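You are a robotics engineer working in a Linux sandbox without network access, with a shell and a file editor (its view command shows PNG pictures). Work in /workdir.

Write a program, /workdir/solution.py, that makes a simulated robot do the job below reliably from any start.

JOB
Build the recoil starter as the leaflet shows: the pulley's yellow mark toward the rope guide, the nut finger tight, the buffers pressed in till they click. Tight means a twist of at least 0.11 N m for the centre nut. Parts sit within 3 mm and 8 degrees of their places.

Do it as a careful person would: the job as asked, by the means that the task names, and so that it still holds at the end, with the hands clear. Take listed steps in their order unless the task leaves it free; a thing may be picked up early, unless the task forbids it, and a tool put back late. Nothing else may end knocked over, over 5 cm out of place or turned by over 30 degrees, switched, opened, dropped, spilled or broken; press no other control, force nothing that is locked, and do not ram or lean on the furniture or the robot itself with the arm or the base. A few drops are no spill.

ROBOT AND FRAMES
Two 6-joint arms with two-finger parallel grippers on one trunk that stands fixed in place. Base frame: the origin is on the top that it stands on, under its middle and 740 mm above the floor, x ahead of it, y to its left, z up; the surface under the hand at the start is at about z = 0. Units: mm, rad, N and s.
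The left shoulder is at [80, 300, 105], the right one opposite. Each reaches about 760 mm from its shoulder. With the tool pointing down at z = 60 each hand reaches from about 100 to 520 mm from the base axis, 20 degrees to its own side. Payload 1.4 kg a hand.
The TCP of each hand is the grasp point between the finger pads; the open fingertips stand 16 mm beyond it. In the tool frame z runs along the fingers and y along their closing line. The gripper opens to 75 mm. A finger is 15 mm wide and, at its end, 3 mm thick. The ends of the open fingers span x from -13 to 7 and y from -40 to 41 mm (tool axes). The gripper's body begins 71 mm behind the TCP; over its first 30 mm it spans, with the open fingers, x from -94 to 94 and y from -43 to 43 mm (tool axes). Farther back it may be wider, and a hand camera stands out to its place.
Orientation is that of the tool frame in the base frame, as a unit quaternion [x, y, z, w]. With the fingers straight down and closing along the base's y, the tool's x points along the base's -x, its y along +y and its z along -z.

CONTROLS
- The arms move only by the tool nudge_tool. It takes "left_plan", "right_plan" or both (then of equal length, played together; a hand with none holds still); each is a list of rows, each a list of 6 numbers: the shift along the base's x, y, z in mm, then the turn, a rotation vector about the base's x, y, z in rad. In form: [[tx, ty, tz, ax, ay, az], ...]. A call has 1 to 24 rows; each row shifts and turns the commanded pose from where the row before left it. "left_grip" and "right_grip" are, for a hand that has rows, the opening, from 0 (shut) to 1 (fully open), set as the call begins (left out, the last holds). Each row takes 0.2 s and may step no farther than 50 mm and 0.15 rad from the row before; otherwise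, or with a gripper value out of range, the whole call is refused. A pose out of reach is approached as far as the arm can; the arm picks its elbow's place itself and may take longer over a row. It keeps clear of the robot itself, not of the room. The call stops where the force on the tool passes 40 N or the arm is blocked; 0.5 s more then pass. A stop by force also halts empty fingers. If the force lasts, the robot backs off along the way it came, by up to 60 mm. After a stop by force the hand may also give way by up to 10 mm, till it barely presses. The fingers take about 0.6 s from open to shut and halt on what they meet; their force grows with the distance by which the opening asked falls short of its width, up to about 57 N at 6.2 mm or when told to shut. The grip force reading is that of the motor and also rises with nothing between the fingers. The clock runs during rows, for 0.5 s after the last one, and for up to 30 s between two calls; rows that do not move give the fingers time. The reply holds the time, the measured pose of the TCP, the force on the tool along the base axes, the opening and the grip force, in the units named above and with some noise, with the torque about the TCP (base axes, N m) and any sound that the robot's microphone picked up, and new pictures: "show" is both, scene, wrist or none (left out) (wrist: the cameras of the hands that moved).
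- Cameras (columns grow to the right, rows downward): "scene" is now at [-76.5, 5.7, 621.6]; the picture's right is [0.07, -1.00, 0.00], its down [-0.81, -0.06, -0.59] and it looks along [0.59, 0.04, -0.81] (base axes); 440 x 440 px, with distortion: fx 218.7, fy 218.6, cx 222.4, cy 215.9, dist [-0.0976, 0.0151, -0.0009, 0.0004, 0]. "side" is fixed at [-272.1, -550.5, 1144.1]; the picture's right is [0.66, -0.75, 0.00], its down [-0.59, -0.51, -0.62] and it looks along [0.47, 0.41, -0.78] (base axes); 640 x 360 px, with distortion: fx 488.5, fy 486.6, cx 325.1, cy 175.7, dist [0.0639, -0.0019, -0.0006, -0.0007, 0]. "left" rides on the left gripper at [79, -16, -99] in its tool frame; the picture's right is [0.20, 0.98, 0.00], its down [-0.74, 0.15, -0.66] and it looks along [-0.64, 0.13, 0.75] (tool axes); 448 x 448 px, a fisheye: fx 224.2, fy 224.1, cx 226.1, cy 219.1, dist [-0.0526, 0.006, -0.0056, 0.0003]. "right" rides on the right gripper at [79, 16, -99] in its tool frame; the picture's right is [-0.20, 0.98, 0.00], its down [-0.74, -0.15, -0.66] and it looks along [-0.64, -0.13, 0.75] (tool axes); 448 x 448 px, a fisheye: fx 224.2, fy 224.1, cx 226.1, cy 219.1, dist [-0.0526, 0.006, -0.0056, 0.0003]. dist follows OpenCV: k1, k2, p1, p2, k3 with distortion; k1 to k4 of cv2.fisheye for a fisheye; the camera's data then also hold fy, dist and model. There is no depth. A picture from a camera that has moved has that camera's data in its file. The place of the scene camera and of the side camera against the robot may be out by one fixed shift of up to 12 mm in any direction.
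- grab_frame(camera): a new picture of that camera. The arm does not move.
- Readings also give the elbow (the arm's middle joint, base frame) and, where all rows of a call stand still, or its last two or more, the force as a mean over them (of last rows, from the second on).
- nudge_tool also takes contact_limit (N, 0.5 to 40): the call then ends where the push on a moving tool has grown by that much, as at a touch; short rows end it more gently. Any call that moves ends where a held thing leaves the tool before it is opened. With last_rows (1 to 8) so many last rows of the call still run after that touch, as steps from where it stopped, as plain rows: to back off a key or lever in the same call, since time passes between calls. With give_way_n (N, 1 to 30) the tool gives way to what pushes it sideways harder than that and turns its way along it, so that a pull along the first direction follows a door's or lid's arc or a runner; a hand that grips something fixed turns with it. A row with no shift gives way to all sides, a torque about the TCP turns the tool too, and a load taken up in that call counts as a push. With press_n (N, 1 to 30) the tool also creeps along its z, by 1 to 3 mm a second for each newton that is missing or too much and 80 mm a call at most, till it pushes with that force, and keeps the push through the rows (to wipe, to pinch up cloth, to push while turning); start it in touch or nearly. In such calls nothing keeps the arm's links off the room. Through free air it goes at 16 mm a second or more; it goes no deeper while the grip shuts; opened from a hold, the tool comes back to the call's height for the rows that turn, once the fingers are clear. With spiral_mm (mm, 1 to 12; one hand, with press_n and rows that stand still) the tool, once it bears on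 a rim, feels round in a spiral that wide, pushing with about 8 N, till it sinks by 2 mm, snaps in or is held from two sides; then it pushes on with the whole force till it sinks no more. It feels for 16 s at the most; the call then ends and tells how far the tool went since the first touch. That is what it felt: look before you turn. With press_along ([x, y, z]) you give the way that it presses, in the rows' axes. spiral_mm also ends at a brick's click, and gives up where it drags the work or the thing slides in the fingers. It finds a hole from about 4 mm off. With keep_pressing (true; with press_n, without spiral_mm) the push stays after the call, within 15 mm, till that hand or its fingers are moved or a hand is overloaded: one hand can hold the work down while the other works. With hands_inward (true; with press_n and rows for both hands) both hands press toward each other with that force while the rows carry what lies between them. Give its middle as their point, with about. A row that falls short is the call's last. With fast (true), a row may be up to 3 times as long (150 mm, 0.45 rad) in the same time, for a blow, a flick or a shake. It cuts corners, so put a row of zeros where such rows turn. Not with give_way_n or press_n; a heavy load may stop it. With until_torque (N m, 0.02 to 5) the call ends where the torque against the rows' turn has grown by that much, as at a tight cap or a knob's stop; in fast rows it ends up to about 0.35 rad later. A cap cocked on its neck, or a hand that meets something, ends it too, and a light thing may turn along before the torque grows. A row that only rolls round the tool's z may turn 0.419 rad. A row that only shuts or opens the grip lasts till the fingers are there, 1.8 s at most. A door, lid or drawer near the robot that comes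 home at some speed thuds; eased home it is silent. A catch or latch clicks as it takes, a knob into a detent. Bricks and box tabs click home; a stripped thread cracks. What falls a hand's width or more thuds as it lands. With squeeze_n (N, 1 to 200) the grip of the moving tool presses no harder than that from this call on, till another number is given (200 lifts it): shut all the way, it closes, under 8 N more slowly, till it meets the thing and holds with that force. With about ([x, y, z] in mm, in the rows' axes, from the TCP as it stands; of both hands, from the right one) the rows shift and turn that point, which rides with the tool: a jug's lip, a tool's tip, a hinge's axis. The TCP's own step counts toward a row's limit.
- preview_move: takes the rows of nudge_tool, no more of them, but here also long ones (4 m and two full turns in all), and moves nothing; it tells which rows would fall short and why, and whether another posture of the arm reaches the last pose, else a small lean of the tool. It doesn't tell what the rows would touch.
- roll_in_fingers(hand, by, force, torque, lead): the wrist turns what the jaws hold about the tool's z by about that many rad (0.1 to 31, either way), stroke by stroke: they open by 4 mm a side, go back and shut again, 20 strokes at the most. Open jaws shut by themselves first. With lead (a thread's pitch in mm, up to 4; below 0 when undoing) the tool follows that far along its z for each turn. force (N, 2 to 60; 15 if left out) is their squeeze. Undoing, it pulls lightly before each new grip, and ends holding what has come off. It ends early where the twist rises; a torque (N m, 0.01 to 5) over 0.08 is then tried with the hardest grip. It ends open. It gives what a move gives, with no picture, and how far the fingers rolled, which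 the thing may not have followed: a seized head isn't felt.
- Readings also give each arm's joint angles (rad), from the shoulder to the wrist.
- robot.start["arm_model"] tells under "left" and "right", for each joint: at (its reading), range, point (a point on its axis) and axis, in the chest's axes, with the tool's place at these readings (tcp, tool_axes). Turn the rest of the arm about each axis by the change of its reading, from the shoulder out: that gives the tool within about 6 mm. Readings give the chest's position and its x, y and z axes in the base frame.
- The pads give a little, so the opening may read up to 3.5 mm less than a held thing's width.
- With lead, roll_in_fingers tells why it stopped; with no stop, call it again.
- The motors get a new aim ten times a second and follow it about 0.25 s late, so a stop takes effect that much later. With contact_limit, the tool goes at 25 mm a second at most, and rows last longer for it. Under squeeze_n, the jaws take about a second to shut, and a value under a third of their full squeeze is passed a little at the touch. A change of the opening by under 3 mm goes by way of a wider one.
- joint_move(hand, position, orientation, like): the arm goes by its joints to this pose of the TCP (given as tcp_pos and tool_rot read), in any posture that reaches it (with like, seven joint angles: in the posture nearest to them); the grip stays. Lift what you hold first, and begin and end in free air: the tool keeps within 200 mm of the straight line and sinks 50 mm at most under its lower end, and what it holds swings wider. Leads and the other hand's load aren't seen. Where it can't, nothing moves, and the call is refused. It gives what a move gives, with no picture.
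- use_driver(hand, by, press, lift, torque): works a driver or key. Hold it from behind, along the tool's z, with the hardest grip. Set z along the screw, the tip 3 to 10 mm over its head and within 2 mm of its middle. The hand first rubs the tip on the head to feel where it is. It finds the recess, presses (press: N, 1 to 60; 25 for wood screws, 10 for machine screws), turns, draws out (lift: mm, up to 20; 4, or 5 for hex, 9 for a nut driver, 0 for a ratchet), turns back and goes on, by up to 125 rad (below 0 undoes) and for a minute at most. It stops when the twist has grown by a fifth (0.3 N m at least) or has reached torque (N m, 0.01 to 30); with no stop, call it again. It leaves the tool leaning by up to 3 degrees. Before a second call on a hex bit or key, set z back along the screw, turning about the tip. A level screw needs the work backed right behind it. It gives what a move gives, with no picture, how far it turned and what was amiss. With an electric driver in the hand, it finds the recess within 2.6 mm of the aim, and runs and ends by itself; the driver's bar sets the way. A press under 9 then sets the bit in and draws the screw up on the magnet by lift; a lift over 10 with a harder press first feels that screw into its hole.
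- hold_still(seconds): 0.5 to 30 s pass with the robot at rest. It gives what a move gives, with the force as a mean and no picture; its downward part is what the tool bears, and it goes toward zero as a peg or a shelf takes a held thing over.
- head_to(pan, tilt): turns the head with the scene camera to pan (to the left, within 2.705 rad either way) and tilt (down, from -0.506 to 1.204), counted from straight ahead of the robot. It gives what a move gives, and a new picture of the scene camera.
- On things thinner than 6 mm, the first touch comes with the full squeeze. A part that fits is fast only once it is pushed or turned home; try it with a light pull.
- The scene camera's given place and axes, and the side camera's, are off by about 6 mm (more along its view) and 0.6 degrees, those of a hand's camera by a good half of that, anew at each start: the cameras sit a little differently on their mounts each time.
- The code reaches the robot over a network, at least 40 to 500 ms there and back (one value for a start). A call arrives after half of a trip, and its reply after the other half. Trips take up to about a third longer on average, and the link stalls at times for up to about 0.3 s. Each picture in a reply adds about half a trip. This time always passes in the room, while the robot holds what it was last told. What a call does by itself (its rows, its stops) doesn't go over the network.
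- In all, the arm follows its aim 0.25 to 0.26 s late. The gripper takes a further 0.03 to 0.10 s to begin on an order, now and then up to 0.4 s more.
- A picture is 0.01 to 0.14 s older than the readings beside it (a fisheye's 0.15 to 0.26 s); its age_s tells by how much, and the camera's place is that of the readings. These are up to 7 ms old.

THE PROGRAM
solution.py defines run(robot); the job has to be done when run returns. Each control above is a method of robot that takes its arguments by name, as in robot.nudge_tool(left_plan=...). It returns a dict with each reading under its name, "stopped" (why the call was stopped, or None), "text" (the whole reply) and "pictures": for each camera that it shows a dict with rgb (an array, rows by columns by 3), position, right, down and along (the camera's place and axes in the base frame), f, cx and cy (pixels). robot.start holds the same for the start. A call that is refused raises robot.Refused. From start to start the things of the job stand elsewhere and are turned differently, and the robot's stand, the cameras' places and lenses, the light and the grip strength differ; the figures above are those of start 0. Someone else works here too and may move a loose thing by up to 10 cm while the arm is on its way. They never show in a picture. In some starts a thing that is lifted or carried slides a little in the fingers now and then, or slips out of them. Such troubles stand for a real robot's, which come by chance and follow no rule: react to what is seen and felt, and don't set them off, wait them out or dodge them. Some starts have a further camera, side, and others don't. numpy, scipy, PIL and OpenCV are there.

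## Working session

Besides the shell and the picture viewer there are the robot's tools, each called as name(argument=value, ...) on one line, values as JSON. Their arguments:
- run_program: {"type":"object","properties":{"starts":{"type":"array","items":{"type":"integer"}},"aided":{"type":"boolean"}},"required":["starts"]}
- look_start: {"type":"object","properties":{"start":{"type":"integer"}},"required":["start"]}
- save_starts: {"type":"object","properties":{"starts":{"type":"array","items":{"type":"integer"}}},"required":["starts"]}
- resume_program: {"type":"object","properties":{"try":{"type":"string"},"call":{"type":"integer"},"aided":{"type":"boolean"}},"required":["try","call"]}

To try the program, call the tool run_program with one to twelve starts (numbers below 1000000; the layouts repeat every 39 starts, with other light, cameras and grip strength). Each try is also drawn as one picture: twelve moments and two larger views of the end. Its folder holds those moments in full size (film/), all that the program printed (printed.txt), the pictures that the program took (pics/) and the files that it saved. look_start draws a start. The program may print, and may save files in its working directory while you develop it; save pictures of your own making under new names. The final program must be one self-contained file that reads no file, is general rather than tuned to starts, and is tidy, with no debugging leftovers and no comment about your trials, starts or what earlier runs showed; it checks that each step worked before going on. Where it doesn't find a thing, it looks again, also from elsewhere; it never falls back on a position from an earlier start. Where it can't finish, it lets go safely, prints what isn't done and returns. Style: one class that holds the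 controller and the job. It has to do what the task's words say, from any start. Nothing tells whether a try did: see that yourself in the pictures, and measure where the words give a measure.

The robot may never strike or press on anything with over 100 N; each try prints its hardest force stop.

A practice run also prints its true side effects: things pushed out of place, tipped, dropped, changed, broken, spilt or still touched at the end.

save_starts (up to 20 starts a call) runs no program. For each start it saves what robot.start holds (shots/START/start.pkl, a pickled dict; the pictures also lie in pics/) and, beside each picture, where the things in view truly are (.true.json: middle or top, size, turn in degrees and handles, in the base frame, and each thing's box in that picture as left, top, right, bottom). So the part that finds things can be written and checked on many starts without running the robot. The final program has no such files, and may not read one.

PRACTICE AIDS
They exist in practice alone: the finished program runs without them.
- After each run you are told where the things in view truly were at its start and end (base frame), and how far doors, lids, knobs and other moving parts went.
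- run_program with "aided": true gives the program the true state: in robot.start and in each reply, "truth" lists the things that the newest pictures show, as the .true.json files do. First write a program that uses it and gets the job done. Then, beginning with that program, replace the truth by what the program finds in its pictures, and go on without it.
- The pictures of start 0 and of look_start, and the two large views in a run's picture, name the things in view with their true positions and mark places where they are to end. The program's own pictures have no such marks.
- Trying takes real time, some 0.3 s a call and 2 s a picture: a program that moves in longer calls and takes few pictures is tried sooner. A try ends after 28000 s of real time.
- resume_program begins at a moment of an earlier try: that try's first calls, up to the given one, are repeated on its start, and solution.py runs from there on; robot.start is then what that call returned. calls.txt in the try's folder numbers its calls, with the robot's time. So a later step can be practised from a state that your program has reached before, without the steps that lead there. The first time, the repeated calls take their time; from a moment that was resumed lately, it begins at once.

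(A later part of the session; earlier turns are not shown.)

```bash
cd /workdir && cat src/f_finding.py src/g_grasps.py
```

```text
# ---------------------------------------------------------------- finding things on the bench

CELL = 2.0
GOOD_FIT = 0.3


def middle_of(kind, pose):
    return carry(pose, BODY[kind].middle)


def top_of(kind, pose):
    return np.r_[middle_of(kind, pose)[:2], carry(pose, BODY[kind].corners)[:, 2].max()]


def resting(kind, rest, yaw, spot):
    """The pose of a thing that lies in that way and heading, with its middle over the spot."""
    pose = turn(yaw * Z) @ rest
    pose[:3, 3] = spot - np.r_[middle_of(kind, pose)[:2], carry(pose, BODY[kind].corners)[:, 2].min()]
    return pose


def headings(kind, rest, step):
    """Headings, about a step apart, in which a thing that lies in that way looks different."""
    period = 2 * np.pi / (KIND[kind].order if abs(rest[2, 2]) > 0.9 else 1 + KIND[kind].reversible)
    return np.linspace(0, period, int(np.ceil(period / step - 0.01)), endpoint=False)


def ground(points, things):
    """The height of the bench, or of the flat things on it, under each point."""
    flat_points = points.reshape(-1, 3)
    heights = np.zeros(len(flat_points))
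    for blocks, pose in things:
        near = np.flatnonzero(np.linalg.norm(flat_points[:, :2] - pose[:2, 3], axis=1) < 120)
        for block in blocks:
            top = carry(pose, (block[2] + block[5] - 0.1) * Z)
            level = top[2] - (flat_points[near, :2] - top[:2]) @ pose[:2, 2] / pose[2, 2]
            on = distances(room_of([([block], pose)]), np.c_[flat_points[near, :2], level])[0] < 0
            heights[near[on]] = np.maximum(heights[near[on]], level[on] + 0.1)
    return heights.reshape(points.shape[:-1])


def settled(kind, pose, floors):
    """The pose without the small lean and the gap under it that are errors of sight."""
    ups = np.vstack([(rest @ symmetries(kind))[:, 2, :3] for rest in KIND[kind].rests]) @ pose[:3, :3].T
    lean = np.cross(ups[ups[:, 2].argmax()], Z)
    if np.linalg.norm(lean) * BODY[kind].radius < 1.4:
        middle = shift(*middle_of(kind, pose))
        pose = middle @ turn(lean) @ inverse(middle) @ pose
    corners = carry(pose, BODY[kind].corners)
    gap = corners[:, 2].min() - ground(corners, floors).max()
    return shift(z=-gap * (abs(gap) < 3)) @ pose


def mosaic(views, points, others):
    """The colours of a grid of points, each from the views that show it best."""
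    coarse = points[::3, ::3]
    total, weights = np.zeros(points.shape, np.float32), np.full(points.shape[:2], 1e-20, np.float32)
    for view in views:
        ray = view.pose[:3, 3] - coarse
        weight = 250 * ray[..., 2] ** 2 / np.linalg.norm(ray, axis=-1) ** 3
        near = weight > 0.13
        near[near] = visible(view, coarse[near], others)
        weight = ndimage.binary_erosion(near, border_value=1) * weight ** 7
        weight = np.kron(weight, np.ones((3, 3)))[:points.shape[0], :points.shape[1]]
        for window in ndimage.find_objects(np.uint8(weight > 0)):
            total[window] += colours_at(view, points[window])[0] * weight[window][..., None]
            weights[window] += weight[window]
    return np.where(weights[..., None] > 1e-12, total / weights[..., None], WOOD).astype(np.float32)


@functools.lru_cache(maxsize=None)
def stencil(kind, yaw):
    """A filter that answers to the thing's footprint and against the band round it."""
    body = BODY[kind]
    band = 3 if body.radius < 20 else 5
    half = CELL * (int(body.radius / CELL) + band + 2)
    points = carry(turn(-yaw * Z), grid((-half, -half), (half + 1, half + 1), CELL)) + body.middle * [1, 1, 0]
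    inner = np.any([inside(body, points + z * Z) for z in (0.7, 5)], axis=0)
    if body.radius < 20:
        inner = ndimage.binary_fill_holes(inner)
    outer = ndimage.binary_dilation(inner, iterations=band + 2) & ~ndimage.binary_dilation(inner, iterations=2)
    return np.float32(inner / inner.sum() - outer / outer.sum())


def likely_places(kind, rgb, free, count):
    """Cells of a mosaic, each with a heading, where the colours suggest the thing."""
    colour = BODY[kind].colour
    like = likeness(rgb, "grey" if colour == "black" or kind == "disc" else colour)
    if kind == "shim board":
        like = np.maximum(like, likeness(rgb, "steel"))
    yaws = headings(kind, np.eye(4), 15 * DEG) if kind in FLAT_THINGS else [0.0]
    answers = np.array([cv2.filter2D(like, -1, stencil(kind, yaw)) for yaw in yaws])
    best = answers.max(0) * free
    peaks = np.argwhere((best == ndimage.maximum_filter(best, int(0.4 * BODY[kind].radius) + 2)) & (best > 0.12))
    peaks = sorted(map(tuple, peaks), key=lambda cell: -best[cell])[:count]
    return [(cell, yaws[answers[(..., *cell)].argmax()]) for cell in peaks]


def best_views(views, kind, point, others, count=3):
    """The nearest views that show the surroundings of the point from above."""
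    radius = 0.5 * BODY[kind].radius
    around = point + radius * np.array([X, -X, Y, -Y, 0.3 * Z])
    ranked, others = [], [(body, pose) for body, pose in others if body is not SHAFT]
    for view in views:
        ray = view.pose[:3, 3] - point
        distance = np.linalg.norm(ray)
        if distance < 330 + 4 * radius + 0.4 * ray[2] and ray[2] > 0.42 * distance:
            share = visible(view, around, others).mean()
            if share > 0.7:
                ranked.append((distance ** 1.5 / np.sqrt(ray[2]) / share, view))
    return [view for _, view in sorted(ranked, key=lambda pair: pair[0])[:count]]


def match(kind, spot, yaw, views, others, floors):
    """The pose, among all the ways in which the thing can lie at the spot, that fits the views best."""
    body = BODY[kind]
    level, loose = spread(8, 8, 2, 0.6, 0.6, 20), spread(3, 3, 3, 9, 9, 9)
    scale = views[0].focal[0] / np.linalg.norm(views[0].pose[:3, 3] - spot)
    reach = np.array([3, 2.2, 1.6, 1.2]) * max(1.2, scale * (1.2 + body.radius / 30))
    starts = [resting(kind, rest, angle, spot) for rest in KIND[kind].rests
              for angle in ([yaw] if body.radius > 70 else headings(kind, rest, KIND[kind].step))]
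    rough = sorted((fit(body, pose, views[:2], level, reach, others) for pose in starts), key=lambda f: -f.score)
    fits = [(1.0, fit(body, f.pose, views, level, (3, 2, 2, 1.5), others)) for f in rough[:4]]
    if len(views) > 1:
        fits += [(0.9, fit(body, f.pose, views, loose, (4, 3, 3, 2, 2, 1.5, 1.5), others)) for f in rough[:3]]
    for trust, found in fits:
        corners = carry(found.pose, body.corners)
        floating = max((corners[:, 2] - ground(corners, floors)).min(), -corners[:, 2].min())
        found.score *= trust * ramp(floating, 10, 3)
    return max((found for _, found in fits), key=lambda f: f.score)


def refit(kind, pose, views, others, thoroughly):
    """The best fit of a thing near the pose in which it is expected."""
    fits = [fit(BODY[kind], pose, views, spread(3, 3, 1.5, 1, 1, 5), others=others)]
    for angle in (0, -15, 15, -30, 30)[:thoroughly * (5 if KIND[kind].order == 1 else 1)]:
        fits.append(fit(BODY[kind], pose @ turn(angle * DEG * Z), views, spread(3, 3, 3, 4, 4, 12), (9, 6, 4, 3, 2, 1.5), others))
        fits[-1].score *= 0.92
    return max(fits, key=lambda f: f.score)


def fit_in_hand(kind, pose, view, others):
    """The fit, in the tool's frame, of a part that may have slid or swung between the fingers."""
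    body = BODY[kind]
    best = fit(body, pose, [view], spread(0.7, 0.3, 0.5, 1, 1.5, 1.5), (5, 4, 3, 2, 1.5), others)
    across = unit(np.cross(middle_of(kind, pose) - view.pose[:3, 3], Y))
    slid = max((fit(body, shift(*slide * across + 12 * Z) @ turn(swing * DEG * Y) @ shift(z=-12) @ pose, [view],
                    spread(2, 0.3, 2, 1, 8, 2), (6, 5, 4, 3, 2, 1.5), others, pose)
                for slide in (-8, -4, 0, 4, 8) for swing in (-14, 0, 14)), key=lambda f: f.score)
    return slid if slid.score > 1.15 * best.score + 0.03 else best


def overlap(a, b):
    """Whether two finds are the same thing on the bench."""
    small, large = sorted(BODY[find.kind].radius for find in (a, b))
    apart = np.linalg.norm((middle_of(a.kind, a.pose) - middle_of(b.kind, b.pose))[:2])
    if a.kind in FLAT_THINGS or b.kind in FLAT_THINGS:
        return a.kind in FLAT_THINGS and b.kind in FLAT_THINGS and apart < 0.8 * large
    return apart < 0.75 * large


# ---------------------------------------------------------------- grasps, and ways from one place to another

STEEPEST = 36 * DEG


def grasps(centre, width, reach, pitches, spins=(0,), frame=np.eye(4)):
    """Ways to hold a part round a centre, with the fingertips reaching that far past it."""
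    found = []
    for spin, pitch in itertools.product(np.array(spins) * DEG, np.array(pitches) * DEG):
        depth = max(2.5, (reach - 5.5 * abs(np.sin(pitch))) / np.cos(pitch))
        pose = shift(*centre) @ frame @ turn(spin * Z) @ turn(-pitch * Y) @ DOWN @ shift(-0.7, 0, depth - TIP)
        found.append(SimpleNamespace(pose=pose, width=width, cost=pitch ** 2))
    return found


def symmetries(kind):
    """The turns that leave a part looking the same."""
    flips = [np.eye(4)] + [shift(z=2 * BODY[kind].middle[2]) @ UPSIDE_DOWN] * KIND[kind].reversible
    return np.array([turn(angle * Z) @ flip for flip in flips
                     for angle in np.linspace(0, 2 * np.pi, KIND[kind].order, endpoint=False)])


SLANTS, STEEP = (-24, -12, 0, 12, 24, 36), (-54, 54)
GRASPS = {
    "cassette": grasps((0, 0, 7), 52, 4, SLANTS, [*range(-40, 41, 20), *range(140, 221, 20)]),
    "disc": grasps((0, 0, 0.75), 52, 4.5, SLANTS),
    "pulley": grasps((0, 0, 19), 54, 5, SLANTS, range(0, 360, 20)),
    "pawl": grasps((-2.3, 11, 4), 8, 2.5, [0], (90, 270), inverse(PAWL_ON_BACK))
    + grasps((-1, 11.3, 4), 8, 2.5, (-15, 15), (90, 270), inverse(PAWL_ON_BACK))
    + grasps((-3.3, 5.8, 6), 24.5, 3.2, SLANTS[:5], (15.4, 195.4))
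    + grasps((-3.3, 5.8, 6.5), 24.5, 6.7, (-41, -45, -49), [17])
    + grasps((-3.3, 5.8, 6.5), 24.5, 6.7, (41, 45, 49), [197])
    + grasps((0, 0, -6), 5.2, 4, (-36, 36) + STEEP, (-8.4, 171.6), UPSIDE_DOWN),
    "bush": grasps((0, 0, 6), 19.8, 4, SLANTS) + grasps((0, 0, 5), 19.8, 6, STEEP),
    "retainer": grasps((0, 0, 8.5), 21, 4.5, SLANTS),
    "nut": grasps((0, 0, 8), 13.9, 5, SLANTS, [90]) + grasps((0, 0, 6.5), 16, 6, STEEP),
    "guide": grasps((0, 0, 13), 15, 5, SLANTS) + grasps((0, 0, 11), 20, 5, STEEP, [90]) + grasps((0, 0, 11), 15, 6, STEEP),
    "baffle": [g for a in range(0, 90, 15)
               for g in grasps(carry(turn(a * DEG * Z), (0, 46.85, 10)), 4.1, 5.5, SLANTS[1:], (a, a + 180))],
    "buffer": grasps((0, 0, 17), 19, 4.5, SLANTS) + grasps((0, 0, 16.5), 19, 6, STEEP)
    + grasps((0, 0, 14), 19, 5.5, (-36, 0, 36), frame=UPSIDE_DOWN),
}


def eased(tools, steepest, pivot, lift):
    """Tool poses that lie too flat are raised: tipped about the pivot, and lifted by so much for each radian."""
    axis = tools[..., :3, 2]
    excess = np.clip(np.arccos(np.clip(-axis[..., 2], -1, 1)) - steepest, 0, 20 * DEG)
    tips = np.tile(np.eye(4), (*excess.shape, 1, 1))
    turns = unit(np.cross(axis, -Z)) * excess[..., None]
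    tips[..., :3, :3] = Rotation.from_rotvec(turns.reshape(-1, 3)).as_matrix().reshape(*excess.shape, 3, 3)
    tips[..., :3, 3] = pivot - tips[..., :3, :3] @ pivot + lift * excess[..., None] * Z
    return tips @ tools


def leaving(kind, role, pose, tools):
    """The tool poses from which a part, once let go, falls into its pose on the bench, on a ledge or in its seat."""
    if role == "bench":
        return eased(tools, STEEPEST, middle_of(kind, pose), 0.6 * BODY[kind].radius)
    return shift(z=KIND[kind].drop) @ tools


def strain(hand, tools, lift, error, margin=0.05):
    """How awkward the arm finds these tool poses and those a lift above them; infinite if out of reach."""
    q = np.array([true_joints(hand, shift(z=up) @ tools, error) for up in (0, lift)])
    over = np.maximum(q[..., 3] - PITCH_LIMIT, 0)
    q[..., 3] = np.minimum(q[..., 3], PITCH_LIMIT - 0.05)
    spare = leeway(q).min(0)
    cost = 0.02 / np.maximum(spare, 0.02) + 0.5 * (1 + tools[..., 2, 2]) + 10 * over[0] + 4 * over[1]
    return np.where((spare > margin) & (over[0] < 0.21 - margin) & (over[1] < 0.33 - margin), cost, np.inf)


def crowding(room, tool, width, leaving):
    """How cramped a grasp is (infinite if the hand has no room), and the opening with which to come or go."""
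    options, tool = [], shift(z=3.0 * (tool[2, 2] > -0.5)) @ tool
    for margin in (12, 8, 5, 1.5)[:3 + leaving]:
        balls = hand_balls(round(width + margin))
        clear = min(clearances(room, balls, shift(z=up) @ tool).min() for up in (1.5, 8, 18))
        bulk = clearances(room, balls[balls[:, 2] < -20], tool).min()
        cost = 3 / margin + 1 / min(clear, 4) + 2 / (bulk + 1) - 0.5
        options.append((cost if clear > 0.3 and bulk > 1 else np.inf, width + max(margin, 4)))
        if clear > 4 or clear < -6:
            break
    return min(options)


def cheapest_chain(take, leave, goals):
    """The cheapest series of transfers (from, hold, to) from place 0 to a goal, given costs by place and hold."""
    cost, chains = np.r_[0, np.full(len(take) - 1, np.inf)], [[] for _ in take]
    for _ in range(4):
        holding = cost[:, None] + take
        reached, source = holding.min(0) + leave, holding.argmin(0)
        chains = [chains[source[hold]] + [(source[hold], hold, place)] if reached[place, hold] < cost[place] else chains[place]
                  for place, hold in enumerate(reached.argmin(1))]
        cost = np.minimum(cost, reached.min(1))
    best = min(goals, key=lambda place: cost[place])
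    return cost[best], chains[best]
```

```bash
cd /workdir && cat src/m_control.py
```

```text
# ---------------------------------------------------------------- the robot and the job

TRAVEL_HEIGHT, HOVER = 135.0, 25.0
SQUEEZE, TIGHT, INCH = 35, 0.2, 4 * DEG
ARM_SCATTER = spread(0.55, 0.55, 0.55, 0.13, 0.13, 0.13)
TRANSFER = 3.0
FEELERS = [(0.0, 0.0)] + [(r * np.cos(a), r * np.sin(a)) for r in (1.3, 2.6) for a in np.array([0, 2, 4, 1, 3, 5]) * np.pi / 3]


class Trouble(Exception):
    """A step has not worked."""


class NoWay(Trouble):
    """A move cannot be made; nothing has moved."""


class StarterBuilder:
    def __init__(self, robot):
        self.robot, self.reply = robot, robot.start
        self.error = {hand: USUAL_ERROR for hand in HANDS}
        self.sightings = {hand: [] for hand in HANDS}
        self.bias = {hand: np.zeros(3) for hand in HANDS}
        self.mount = dict(MOUNT)
        self.command = {hand: self.reading(hand) for hand in HANDS}
        self.housing = self.held = self.working = self.clue = None
        self.calibrated = self.tight = False
        self.clicks, self.clutter = 0, []
        self.leaflet = [shift(x) @ LEAFLET for x in (-70, -35, 0, 35, 70)]
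        self.things = [SimpleNamespace(kind=kind, pose=None, score=0.0, fresh=False, fitted=False)
                       for kind in KIND for _ in range(KIND[kind].count)]

    # ------------------------------------------------------------ moving

    def reading(self, hand):
        pose = shift(*(self.reply[hand + "_tcp_pos"] - self.bias[hand]))
        pose[:3, :3] = Rotation.from_quat(self.reply[hand + "_tool_rot"]).as_matrix()
        return pose

    def tool(self, hand):
        return self.to_world(hand, self.reading(hand))

    def to_world(self, hand, pose):
        return true_tool(hand, backward(hand, pose), self.error[hand])

    def joints(self, hand, pose):
        return true_joints(hand, pose, self.error[hand])

    def to_read(self, hand, pose):
        q = self.joints(hand, tipped(hand, pose, self.error[hand]))
        if leeway(q) < 0:
            raise NoWay("a pose is out of reach")
        return forward(hand, q)

    def gap(self, hand):
        return self.reply[hand + "_finger_gap"]

    def send(self, hand, path, gap=None, stride=40.0, rest=1, **options):
        """Commands the poses (as the motors read them) one after the other. Gives why it stopped, if it did."""
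        rows = []
        for pose in path:
            step = step_between(self.command[hand], pose)
            count = int(max(np.linalg.norm(step[:3]) / stride, np.linalg.norm(step[3:]) / 0.145)) + 1
            rows += [(step / count).tolist()] * count
            self.command[hand] = pose
        rows += [[0.0] * 6] * rest
        if gap is not None:
            options[hand + "_grip"] = float(np.clip(gap / FULL_GAP, 0, 1))
        for first in range(0, len(rows), 24):
            self.reply = self.robot.nudge_tool(**{hand + "_plan": rows[first:first + 24]}, **options)
            self.clicks += "heard: snap" in self.reply["text"]
            if self.reply["stopped"]:
                self.command[hand] = self.reading(hand)
                break
        if self.held and self.gap(self.held.hand) < max(self.held.gap - 4, 0.4 * self.held.gap):
            self.held.gap, self.clue = 0.0, carry(self.tool(self.held.hand), TIP * Z)
            raise Trouble(f"the {self.held.part.kind} has slipped")
        return self.reply["stopped"]

    def move(self, hand, pose, **options):
        return self.send(hand, [self.to_read(hand, pose)], **options)

    def lag(self, hand, pose):
        """The step from the tool to that pose, reckoned at the held part or else at the fingertips."""
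        focus = self.held.pose if self.held else shift(z=TIP)
        return step_between(self.tool(hand) @ focus, tipped(hand, pose, self.error[hand]) @ focus)

    def trim(self, hand, lag):
        """Makes the next commands allow for this lag. Small turns are left alone: the wrist sticks."""
        if np.linalg.norm(lag[3:]) > 0.022:
            self.command[hand] = self.reading(hand)
        else:
            self.command[hand] = shift(*-lag[:3] * (0.7 + 0.3 * ramp(abs(lag[:3]), 1, 3))) @ self.command[hand]

    def descend(self, hand, goal, heights, tolerance):
        """Comes down through free air to these heights over the goal. Never turning back, the joints lag steadily."""
        pushed = 0.0
        for height in [*heights, *heights[-1:] * 4]:
            self.move(hand, shift(z=height) @ goal, stride=6)
            lag = self.lag(hand, shift(z=height) @ goal)
            if height == heights[-1]:
                if lag[2] < -2.5 and pushed > 7:
                    raise Trouble("something is in the hand's way")
                if np.linalg.norm(lag[:2]) < tolerance and lag[2] > -1:
                    return
                lag[2] *= lag[2] < -1
                pushed -= lag[2]
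            self.trim(hand, lag)

    def lower(self, hand, goal, deepest):
        """Goes down toward the goal, always aiming a little below the tool, till it is held up. Gives its height over the goal."""
        height, stalls = -self.lag(hand, goal)[2], 0
        while stalls < 2 and height > deepest:
            aim = height - (9 if stalls else min(6, height - deepest + 2))
            self.move(hand, shift(z=aim) @ goal, stride=4)
            lag = self.lag(hand, goal)
            DEBUG('   lower', aim, -lag / UNITS, self.reply[hand + '_wrist_force'], self.reply['stopped'])
            stalls, height = (stalls + 1) * (height + lag[2] < 1.2), -lag[2]
            if not stalls:
                self.trim(hand, lag * [0.6, 0.6, 0, 0, 0, 0])
        return height

    def set_gap(self, hand, gap, **options):
        self.send(hand, [], gap, rest=3, **options)

    def room(self, hand, without=()):
        """What the hand has to keep clear of."""
        things = [(BULK["bench"], np.eye(4)), (BULK["pole"], np.eye(4))]
        things += [(BULK["arm base"], shift(*arm_base(h)[:2])) for h in HANDS] + self.clutter
        if hand and self.working != OTHER[hand]:
            things.append(([box(110, 70, -280, TIP)], self.tool(OTHER[hand])))
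        if self.housing is not None:
            things.append((BULK["housing"] + BULK["surroundings"], self.housing))
            things += [(BULK["leaflet"], self.housing @ pose) for pose in self.leaflet]
        return room_of(things + [(BULK[t.kind], t.pose) for t in self.things if t.pose is not None
                                 and not any(t is other for other in without)])

    def travel(self, hand, goal, gap=None):
        """Takes the hand up, over everything on the bench and down to the goal."""
        if self.working == OTHER[hand]:
            self.park(self.working)
        self.working = hand
        late = gap and gap > self.gap(hand) and clearances(self.room(hand), hand_balls(round(gap)), self.tool(hand)).min() < 6
        for _ in range(3):
            path = self.clear_route(hand, goal, self.gap(hand) if late or not gap else gap)
            stopped = self.send(hand, [self.to_read(hand, pose) for pose in path[:0:-2][::-1]], None if late else gap)
            if not stopped:
                break
            if "left the tool" not in stopped:
                raise Trouble("the hand was " + stopped)
        if late:
            self.set_gap(hand, gap)
        self.trim(hand, self.lag(hand, goal))

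    def clear_route(self, hand, goal, gap):
        """The lowest of the routes that keep the hand and its load well clear, or else the clearest."""
        room, balls, routes = self.room(hand), hand_balls(round(gap)), []
        if self.held:
            room = self.room(hand, [self.held.part])
            load = carry(self.held.pose, BODY[self.held.part.kind].corners[::3])
            balls = np.vstack([balls, np.c_[load, np.zeros(len(load))]])
        for height, reach in [(-50, 600), (75, 600)] + list(itertools.product((TRAVEL_HEIGHT, 175), (600, 340, 240, 110))):
            path = route(hand, self.tool(hand), tipped(hand, goal, self.error[hand]), height, reach, self.error[hand])
            clear = np.array([clearances(room, balls, pose) for pose in path])
            gone = np.r_[0, np.cumsum([extent(a, b, 0) for a, b in zip(path, path[1:])])][:, None]
            wanted = np.minimum(np.minimum(clear[0] + 0.3 * gone, clear[-1] + 0.3 * (gone[-1] - gone)) - 2, 16)
            routes.append(((clear - wanted).min(), clear[1:].min(), path))
            if routes[-1][0] >= 0:
                break
        spare, least, path = max(routes, key=lambda r: r[0])
        if spare < -2 and least < 2:
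            raise NoWay("there is no clear way")
        return path

    def try_travel(self, hand, goal):
        try:
            self.travel(hand, goal, FULL_GAP)
        except NoWay:
            return False
        return True

    def park(self, hand, bearing=1.0):
        self.working = None
        self.travel(hand, within_reach(hand, [bearing * SIDE[hand], 130, 160, 0.3, 0, 0], 0.08, self.error[hand]))
        self.working = None

    def viewpoint(self, hand, point, distance, pitch=0.0, lean=0.0, roll=0.0):
        """A pose within reach, as near as may be to one that has the point that far ahead of the fingers."""
        bearing = heading(point - arm_base(hand))
        for _ in range(4):
            axes = posture(hand, bearing, 0, 0, pitch, lean, roll)[:3, :3]
            wrist = point - axes @ (WRIST_TO_TCP + distance * Z) - arm_base(hand)
            bearing = heading(wrist)
        aim = [bearing, np.hypot(*wrist[:2]), point[2] - distance * axes[2, 2], pitch, lean, roll]
        return within_reach(hand, aim, 0.08, self.error[hand])

    # ------------------------------------------------------------ looking and calibrating

    def camera(self, hand, q, error=None):
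        return true_tool(hand, q, self.error[hand] if error is None else error) @ self.mount[hand]

    def place_view(self, view):
        """Gives the view its place in the world, and what the hand itself hides in it."""
        view.pose = self.camera(view.hand, view.q)
        view.tool = view.pose @ inverse(self.mount[view.hand])
        view.blockers = [(FINGER[side], view.tool @ shift(y=side * view.gap / 2)) for side in (-1, 1)]
        return view

    def snapshot(self, hand):
        view = make_view(self.robot.grab_frame(camera=hand)["pictures"][hand])
        read = view.pose @ inverse(MOUNT[hand])
        self.bias[hand] += 0.3 * np.clip(self.reading(hand)[:3, 3] - read[:3, 3], -1, 1)
        view.hand, view.q, view.gap = hand, backward(hand, read), self.gap(hand)
        return balanced(self.place_view(view))

    def look(self, hand):
        """A new picture from the hand's camera. Where it shows the housing, it corrects the arm's model too.

        Its drift is the small displacement of the housing that the model leaves in this posture.
        """
        view = self.snapshot(hand)
        load = [(BODY[self.held.part.kind], view.tool @ self.held.pose)] if self.held else []
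        others = load + [(body, pose) for body, pose in self.others()[1:] if body.radius > 20]
        found = fit(HOUSING, self.housing, [view], spread(2, 2, 2, 0.6, 0.6, 0.6), (6, 4, 3, 2, 1.5), others)
        view.drift = np.eye(4)
        if self.note_housing(view, found):
            found = fit(HOUSING, self.housing, [view], ARM_SCATTER, (4, 3, 2, 1.5), others)
            view.drift = found.pose @ inverse(self.housing)
            if self.fitted("pulley") and extent(view.pose, self.housing, 0) < 270:
                self.follow_pulley(view, load)
        return view

    def pawls_on(self, thing):
        return [t for t in self.things if (t.kind, thing.kind) == ("pawl", "pulley") and t.pose is not None
                and extent(t.pose, thing.pose, 0) < 36 and not (self.held and t is self.held.part)]

    def move_with_pawls(self, thing, pose):
        for pawl in self.pawls_on(thing):
            pawl.pose = pose @ inverse(thing.pose) @ pawl.pose
        thing.pose = pose

    def follow_pulley(self, view, load):
        """The pulley turns freely on its shaft: notes how it stands now, with the pawls that are on it."""
        pulley = self.fitted("pulley")[0]
        pawls = self.pawls_on(pulley)
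        others = load + self.others(pulley, *pawls) + [(BODY["pawl"], t.pose) for t in pawls]
        expected = view.drift @ pulley.pose
        found = max((fit(BODY["pulley"], expected @ turn(angle * DEG * Z), [view], spread(0.7, 0.7, 0.15, 0.1, 0.1, 4),
                         others=others, anchor=expected) for angle in (0, -7, 7)), key=lambda f: f.score)
        if found.score > 0.7 * GOOD_FIT:
            self.move_with_pawls(pulley, levelled(inverse(view.drift) @ found.pose, pulley.pose[2, 3]))
        DEBUG('  pulley', found.score, step_between(self.housing, pulley.pose) / UNITS, 'sd', np.linalg.inv(found.information + spread(.5, .5, .3, .1, .1, 40))[5, 5] ** .5 / DEG, TRUE(self, 'pulley'))

    def note_housing(self, view, found):
        DEBUG('  housing', view.hand, *([found.score, found.count, step_between(self.housing, found.pose) / UNITS] if found else []))
        if not found or found.score < 0.27 or found.count < 80:
            return False
        self.sightings[view.hand].append(sighting(view, found))
        self.adjust_arm(view.hand)
        self.place_view(view)
        return True

    def adjust_arm(self, hand):
        """Fits the arm's errors, and with the first arm the housing's place too, to its sightings of the housing."""
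        sightings = self.sightings[hand]
        del sightings[14:-10]
        weights = [np.linalg.cholesky(np.linalg.inv(2 * doubt + np.linalg.inv(ARM_SCATTER))).T for _, _, doubt in sightings]

        def unpacked(x):
            slide = x[-3:] * [200, 200, 1] * (not self.calibrated)
            return USUAL_ERROR + x[:-3] * ERROR_SIZE, stepped(self.housing, np.insert(slide, 2, np.zeros(3)))

        def misfit(x):
            error, housing = unpacked(x)
            return np.concatenate([x] + [weight @ step_between(self.camera(hand, q, error) @ seen, housing)
                                         for weight, (q, seen, _) in zip(weights, sightings)])

        first = np.r_[(self.error[hand] - USUAL_ERROR) / ERROR_SIZE, 0, 0, 0]
        self.error[hand], self.housing = unpacked(robust_solution(misfit, first))

    def find_mount(self, hand, views):
        """Finds how the camera sits on the hand, from where its pictures show the open fingers."""
        view = SimpleNamespace(**vars(views[0]))
        view.rgb = np.uint8(np.percentile([v.rgb for v in views], 85, axis=0))
        view.pose, view.blockers = MOUNT[hand], []
        found = max((fit(OPEN_JAWS, shift(*depth * MOUNT[hand][:3, 2]), [view], spread(5, 5, 5, 0.1, 0.1, 0.1),
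                         (20, 14, 10, 6, 4, 3, 2, 1.5)) for depth in (-12, -6, 0, 6, 12)), key=lambda f: f.score)
        DEBUG('mount', hand, found.score, step_between(np.eye(4), found.pose) / UNITS)
        self.mount[hand] = inverse(found.pose) @ MOUNT[hand]

    def find_housing(self):
        """Finds the housing with the head's camera, then with the nearer hand's."""
        picture = self.robot.start["pictures"]["scene"]
        for pan in (0.0, 0.7, -0.7, None):
            for point in red_patches(make_view(picture)):
                hand = "left" if point[1] > 0 else "right"
                self.travel(hand, self.viewpoint(hand, point, 150, 0.3))
                view = self.snapshot(hand)
                found = housing_in(view, point)
                if found and found.score > 0.27:
                    self.housing = levelled(found.pose, 0)
                    self.note_housing(view, found)
                    return hand
            if pan is not None:
                picture = self.robot.head_to(pan=pan, tilt=0.95)["pictures"]["scene"]
        raise Trouble("the housing is nowhere to be seen")

    def calibrate(self, hand):
        """Finds an arm's errors from pictures of the housing, taken with the wrist at many angles."""
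        views, middle = [], carry(self.housing, FLOOR * Z)
        for distance, *angles in ((150, 15, 0, 0), (135, 15, 0, 80), (125, 10, 0, -90), (125, 35, 0, 0),
                                  (125, 12, 22, -20), (125, 12, -22, 20), (105, 0, 0, 100)):
            if self.try_travel(hand, self.viewpoint(hand, middle, distance, *np.array(angles) * DEG)):
                views.append(self.snapshot(hand))
                found = housing_in(views[-1], middle)
                if found:
                    found.pose = min((found.pose @ quarter for quarter in QUARTERS), key=lambda pose: extent(pose, self.housing))
                    self.note_housing(views[-1], found)
        if len(self.sightings[hand]) < 4:
            raise Trouble("the housing cannot be made out")
        self.find_mount(hand, views)
        self.adjust_arm(hand)
        views = [self.place_view(view) for view in views]
        if not self.calibrated:
            self.housing = max((self.housing @ quarter for quarter in QUARTERS),
                               key=lambda pose: sum(notch_evidence(view, pose) for view in views))
        fits = [fit(HOUSING, self.housing, [view], spread(5, 5, 5, 2, 2, 2), (7, 5, 3, 2, 1.5, 1.5)) for view in views]
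        self.sightings[hand] = [sighting(view, found) for view, found in zip(views, fits) if found.score > 0.27]
        self.adjust_arm(hand)
        self.calibrated = True
        return views

    def survey(self, hand, earlier, count, height):
        """Pictures of the arm's side of the bench, from where they add most to the earlier ones."""
        points = carry(self.housing, grid(*WORK_AREA * 0.88, 22.0, 5.0).reshape(-1, 3))
        near, far = (np.linalg.norm((points - arm_base(h))[:, :2], axis=1) for h in (hand, OTHER[hand]))
        points = points[(90 < near) & (near < np.minimum(far + 40, 680))]

        def sharpness(view):
            ray = view.pose[:3, 3] - points
            scale = view.focal[0] * np.sqrt(ray[:, 2] / np.linalg.norm(ray, axis=1) ** 3)
            return 0.85 * ramp(scale, 0.3, 0.8) * visible(view, points, [(HOUSING, self.housing)])

        options, chosen, views = [], [], []
        for bearing, reach, roll in itertools.product(np.arange(-1.5, 1.6, 0.25), (130, 220, 310, 400), (-1.9, 0, 1.9)):
            pose = within_reach(hand, [bearing, reach, height, 0.15, 0, roll], 0.08, self.error[hand])
            if clearances(self.room(hand), hand_balls(FULL_GAP), pose).min() > 30:
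                view = SimpleNamespace(**{**vars(earlier[0]), "hand": hand, "q": self.joints(hand, pose)})
                options.append(((roll, bearing * roll), pose, sharpness(self.place_view(view))))
        need = np.prod([1 - sharpness(view) for view in earlier], axis=0)
        for _ in range(min(count, len(options))):
            chosen.append(options.pop(np.argmax([need @ option[2] for option in options])))
            need = need * (1 - chosen[-1][2])
        for _, pose, _ in sorted(chosen, key=lambda option: option[0]):
            if self.try_travel(hand, pose):
                views.append(self.look(hand))
        return views

    def find_leaflet(self, views):
        """Narrows down where the leaflet may stand."""
        foot = carry(self.housing @ LEAFLET, np.c_[np.linspace(-270, 270, 9), np.full(9, 30), np.zeros(9)])
        views = sorted(views, key=lambda view: -visible(view, foot).sum())[:6]
        found = max((fit(SHEET, self.housing @ pose, views, spread(30, 30, 2, 1, 1, 4), (20, 15, 10, 7, 5, 3, 2))
                     for pose in self.leaflet), key=lambda f: f.score)
        DEBUG('leaflet', found.score, step_between(LEAFLET, inverse(self.housing) @ found.pose) / UNITS)
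        if found.score > GOOD_FIT:
            self.leaflet = [inverse(self.housing) @ found.pose]

    def find_clutter(self, views):
        """Notes tall things that are not of the kit: places well above the bench where no picture shows its wood."""
        points = carry(self.housing, grid(*WORK_AREA * 1.2, 6.0, 42.0))
        seen, wood = np.zeros((2, *points.shape[:2]))
        for view in views:
            ray = view.pose[:3, 3] - points
            shown = visible(view, points.reshape(-1, 3)).reshape(seen.shape) & (np.linalg.norm(ray, axis=-1) < 3 * ray[..., 2])
            seen += shown
            wood += shown * (likeness(colours_at(view, points)[0], "black") < 0.3)
        known = distances(self.room(None), points.reshape(-1, 3)).min(0).reshape(seen.shape) < 22
        for patch in patches(ndimage.binary_opening((seen > 1) & (wood < 0.2 * seen), iterations=2)):
            middle, sides, angle = cv2.minAreaRect(np.float32(points[patch][:, :2]))
            DEBUG('clutter', np.array(middle), np.array(sides), known[patch].mean())
            if max(sides) < 140 and known[patch].mean() < 0.2:
                self.clutter.append(([box(*np.array(sides) / 2 + 5, 0, 66)], shift(*middle) @ turn(angle * DEG * Z)))

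    def floors(self, kind=None):
        """The flat things on which a thing of that kind may lie."""
        return [(BULK["housing"][:2], self.housing)] + [
            (FLOORS[t.kind], t.pose) for t in self.things
            if t.kind in FLOORS and kind not in FLAT_THINGS and t.pose is not None and (t.fitted or t.kind in FLAT_THINGS)]

    def screens(self):
        """The large things that can hide a part, as (body, pose)."""
        columns = [(COLUMN, shift(*foot[:2])) for foot in (np.zeros(3), *map(arm_base, HANDS))]
        return columns + self.others() + [(SHEET, self.housing @ self.leaflet[len(self.leaflet) // 2])]

    def take_stock(self, views, wanted=None):
        """Checks the loose things against new pictures, and seeks in them the wanted kind and what is missing."""
        points = carry(self.housing, grid(*WORK_AREA, CELL))
        behind = carry(inverse(self.screens()[-1][1]), points)
        free = (abs(behind[..., 0]) > 225) | (behind[..., 2] > 4)
        for kinds in (FLAT_THINGS, [kind for kind in KIND if kind not in FLAT_THINGS]):
            loose = [t for t in self.things if t.kind in kinds and not t.fitted]
            screens, finds = self.screens(), []
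            if kinds is not FLAT_THINGS:
                points[..., 2] = ground(points, self.floors())
            for thing in (t for t in loose if t.pose is not None):
                chosen = best_views(views, thing.kind, top_of(thing.kind, thing.pose), screens)
                again = refit(thing.kind, thing.pose, chosen, screens, thing.kind == wanted) if chosen else thing
                if again.score > 0.7 * GOOD_FIT:
                    finds.append(SimpleNamespace(kind=thing.kind, pose=again.pose, score=again.score, fresh=bool(chosen)))
            sought = [kind for kind in kinds if kind == wanted
                      or sum(f.kind == kind and f.score > GOOD_FIT for f in finds) < sum(t.kind == kind for t in loose)]
            rgb = mosaic(views, points + 7 * Z, screens) if sought else None
            for kind in sought:
                for cell, yaw in likely_places(kind, rgb, free, KIND[kind].count + 4):
                    spot = points[cell]
                    chosen = best_views(views, kind, spot + 6 * Z, screens)
                    found = chosen and match(kind, spot, yaw + heading(self.housing[:, 0]), chosen, screens, self.floors(kind))
                    DEBUG('   cand', kind, spot, found and found.score)
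                    if found and found.score > GOOD_FIT:
                        finds.append(SimpleNamespace(kind=kind, pose=found.pose, score=found.score, fresh=True))
            taken = []
            for find in sorted(finds, key=lambda f: -f.score):
                thing = next((t for t in loose if t.kind == find.kind and not any(t is u for u in taken)), None)
                if thing and not any(overlap(find, other) for other in taken):
                    vars(thing).update(vars(find))
                    taken.append(thing)
            for thing in loose:
                if not any(thing is other for other in taken):
                    thing.pose = None
```

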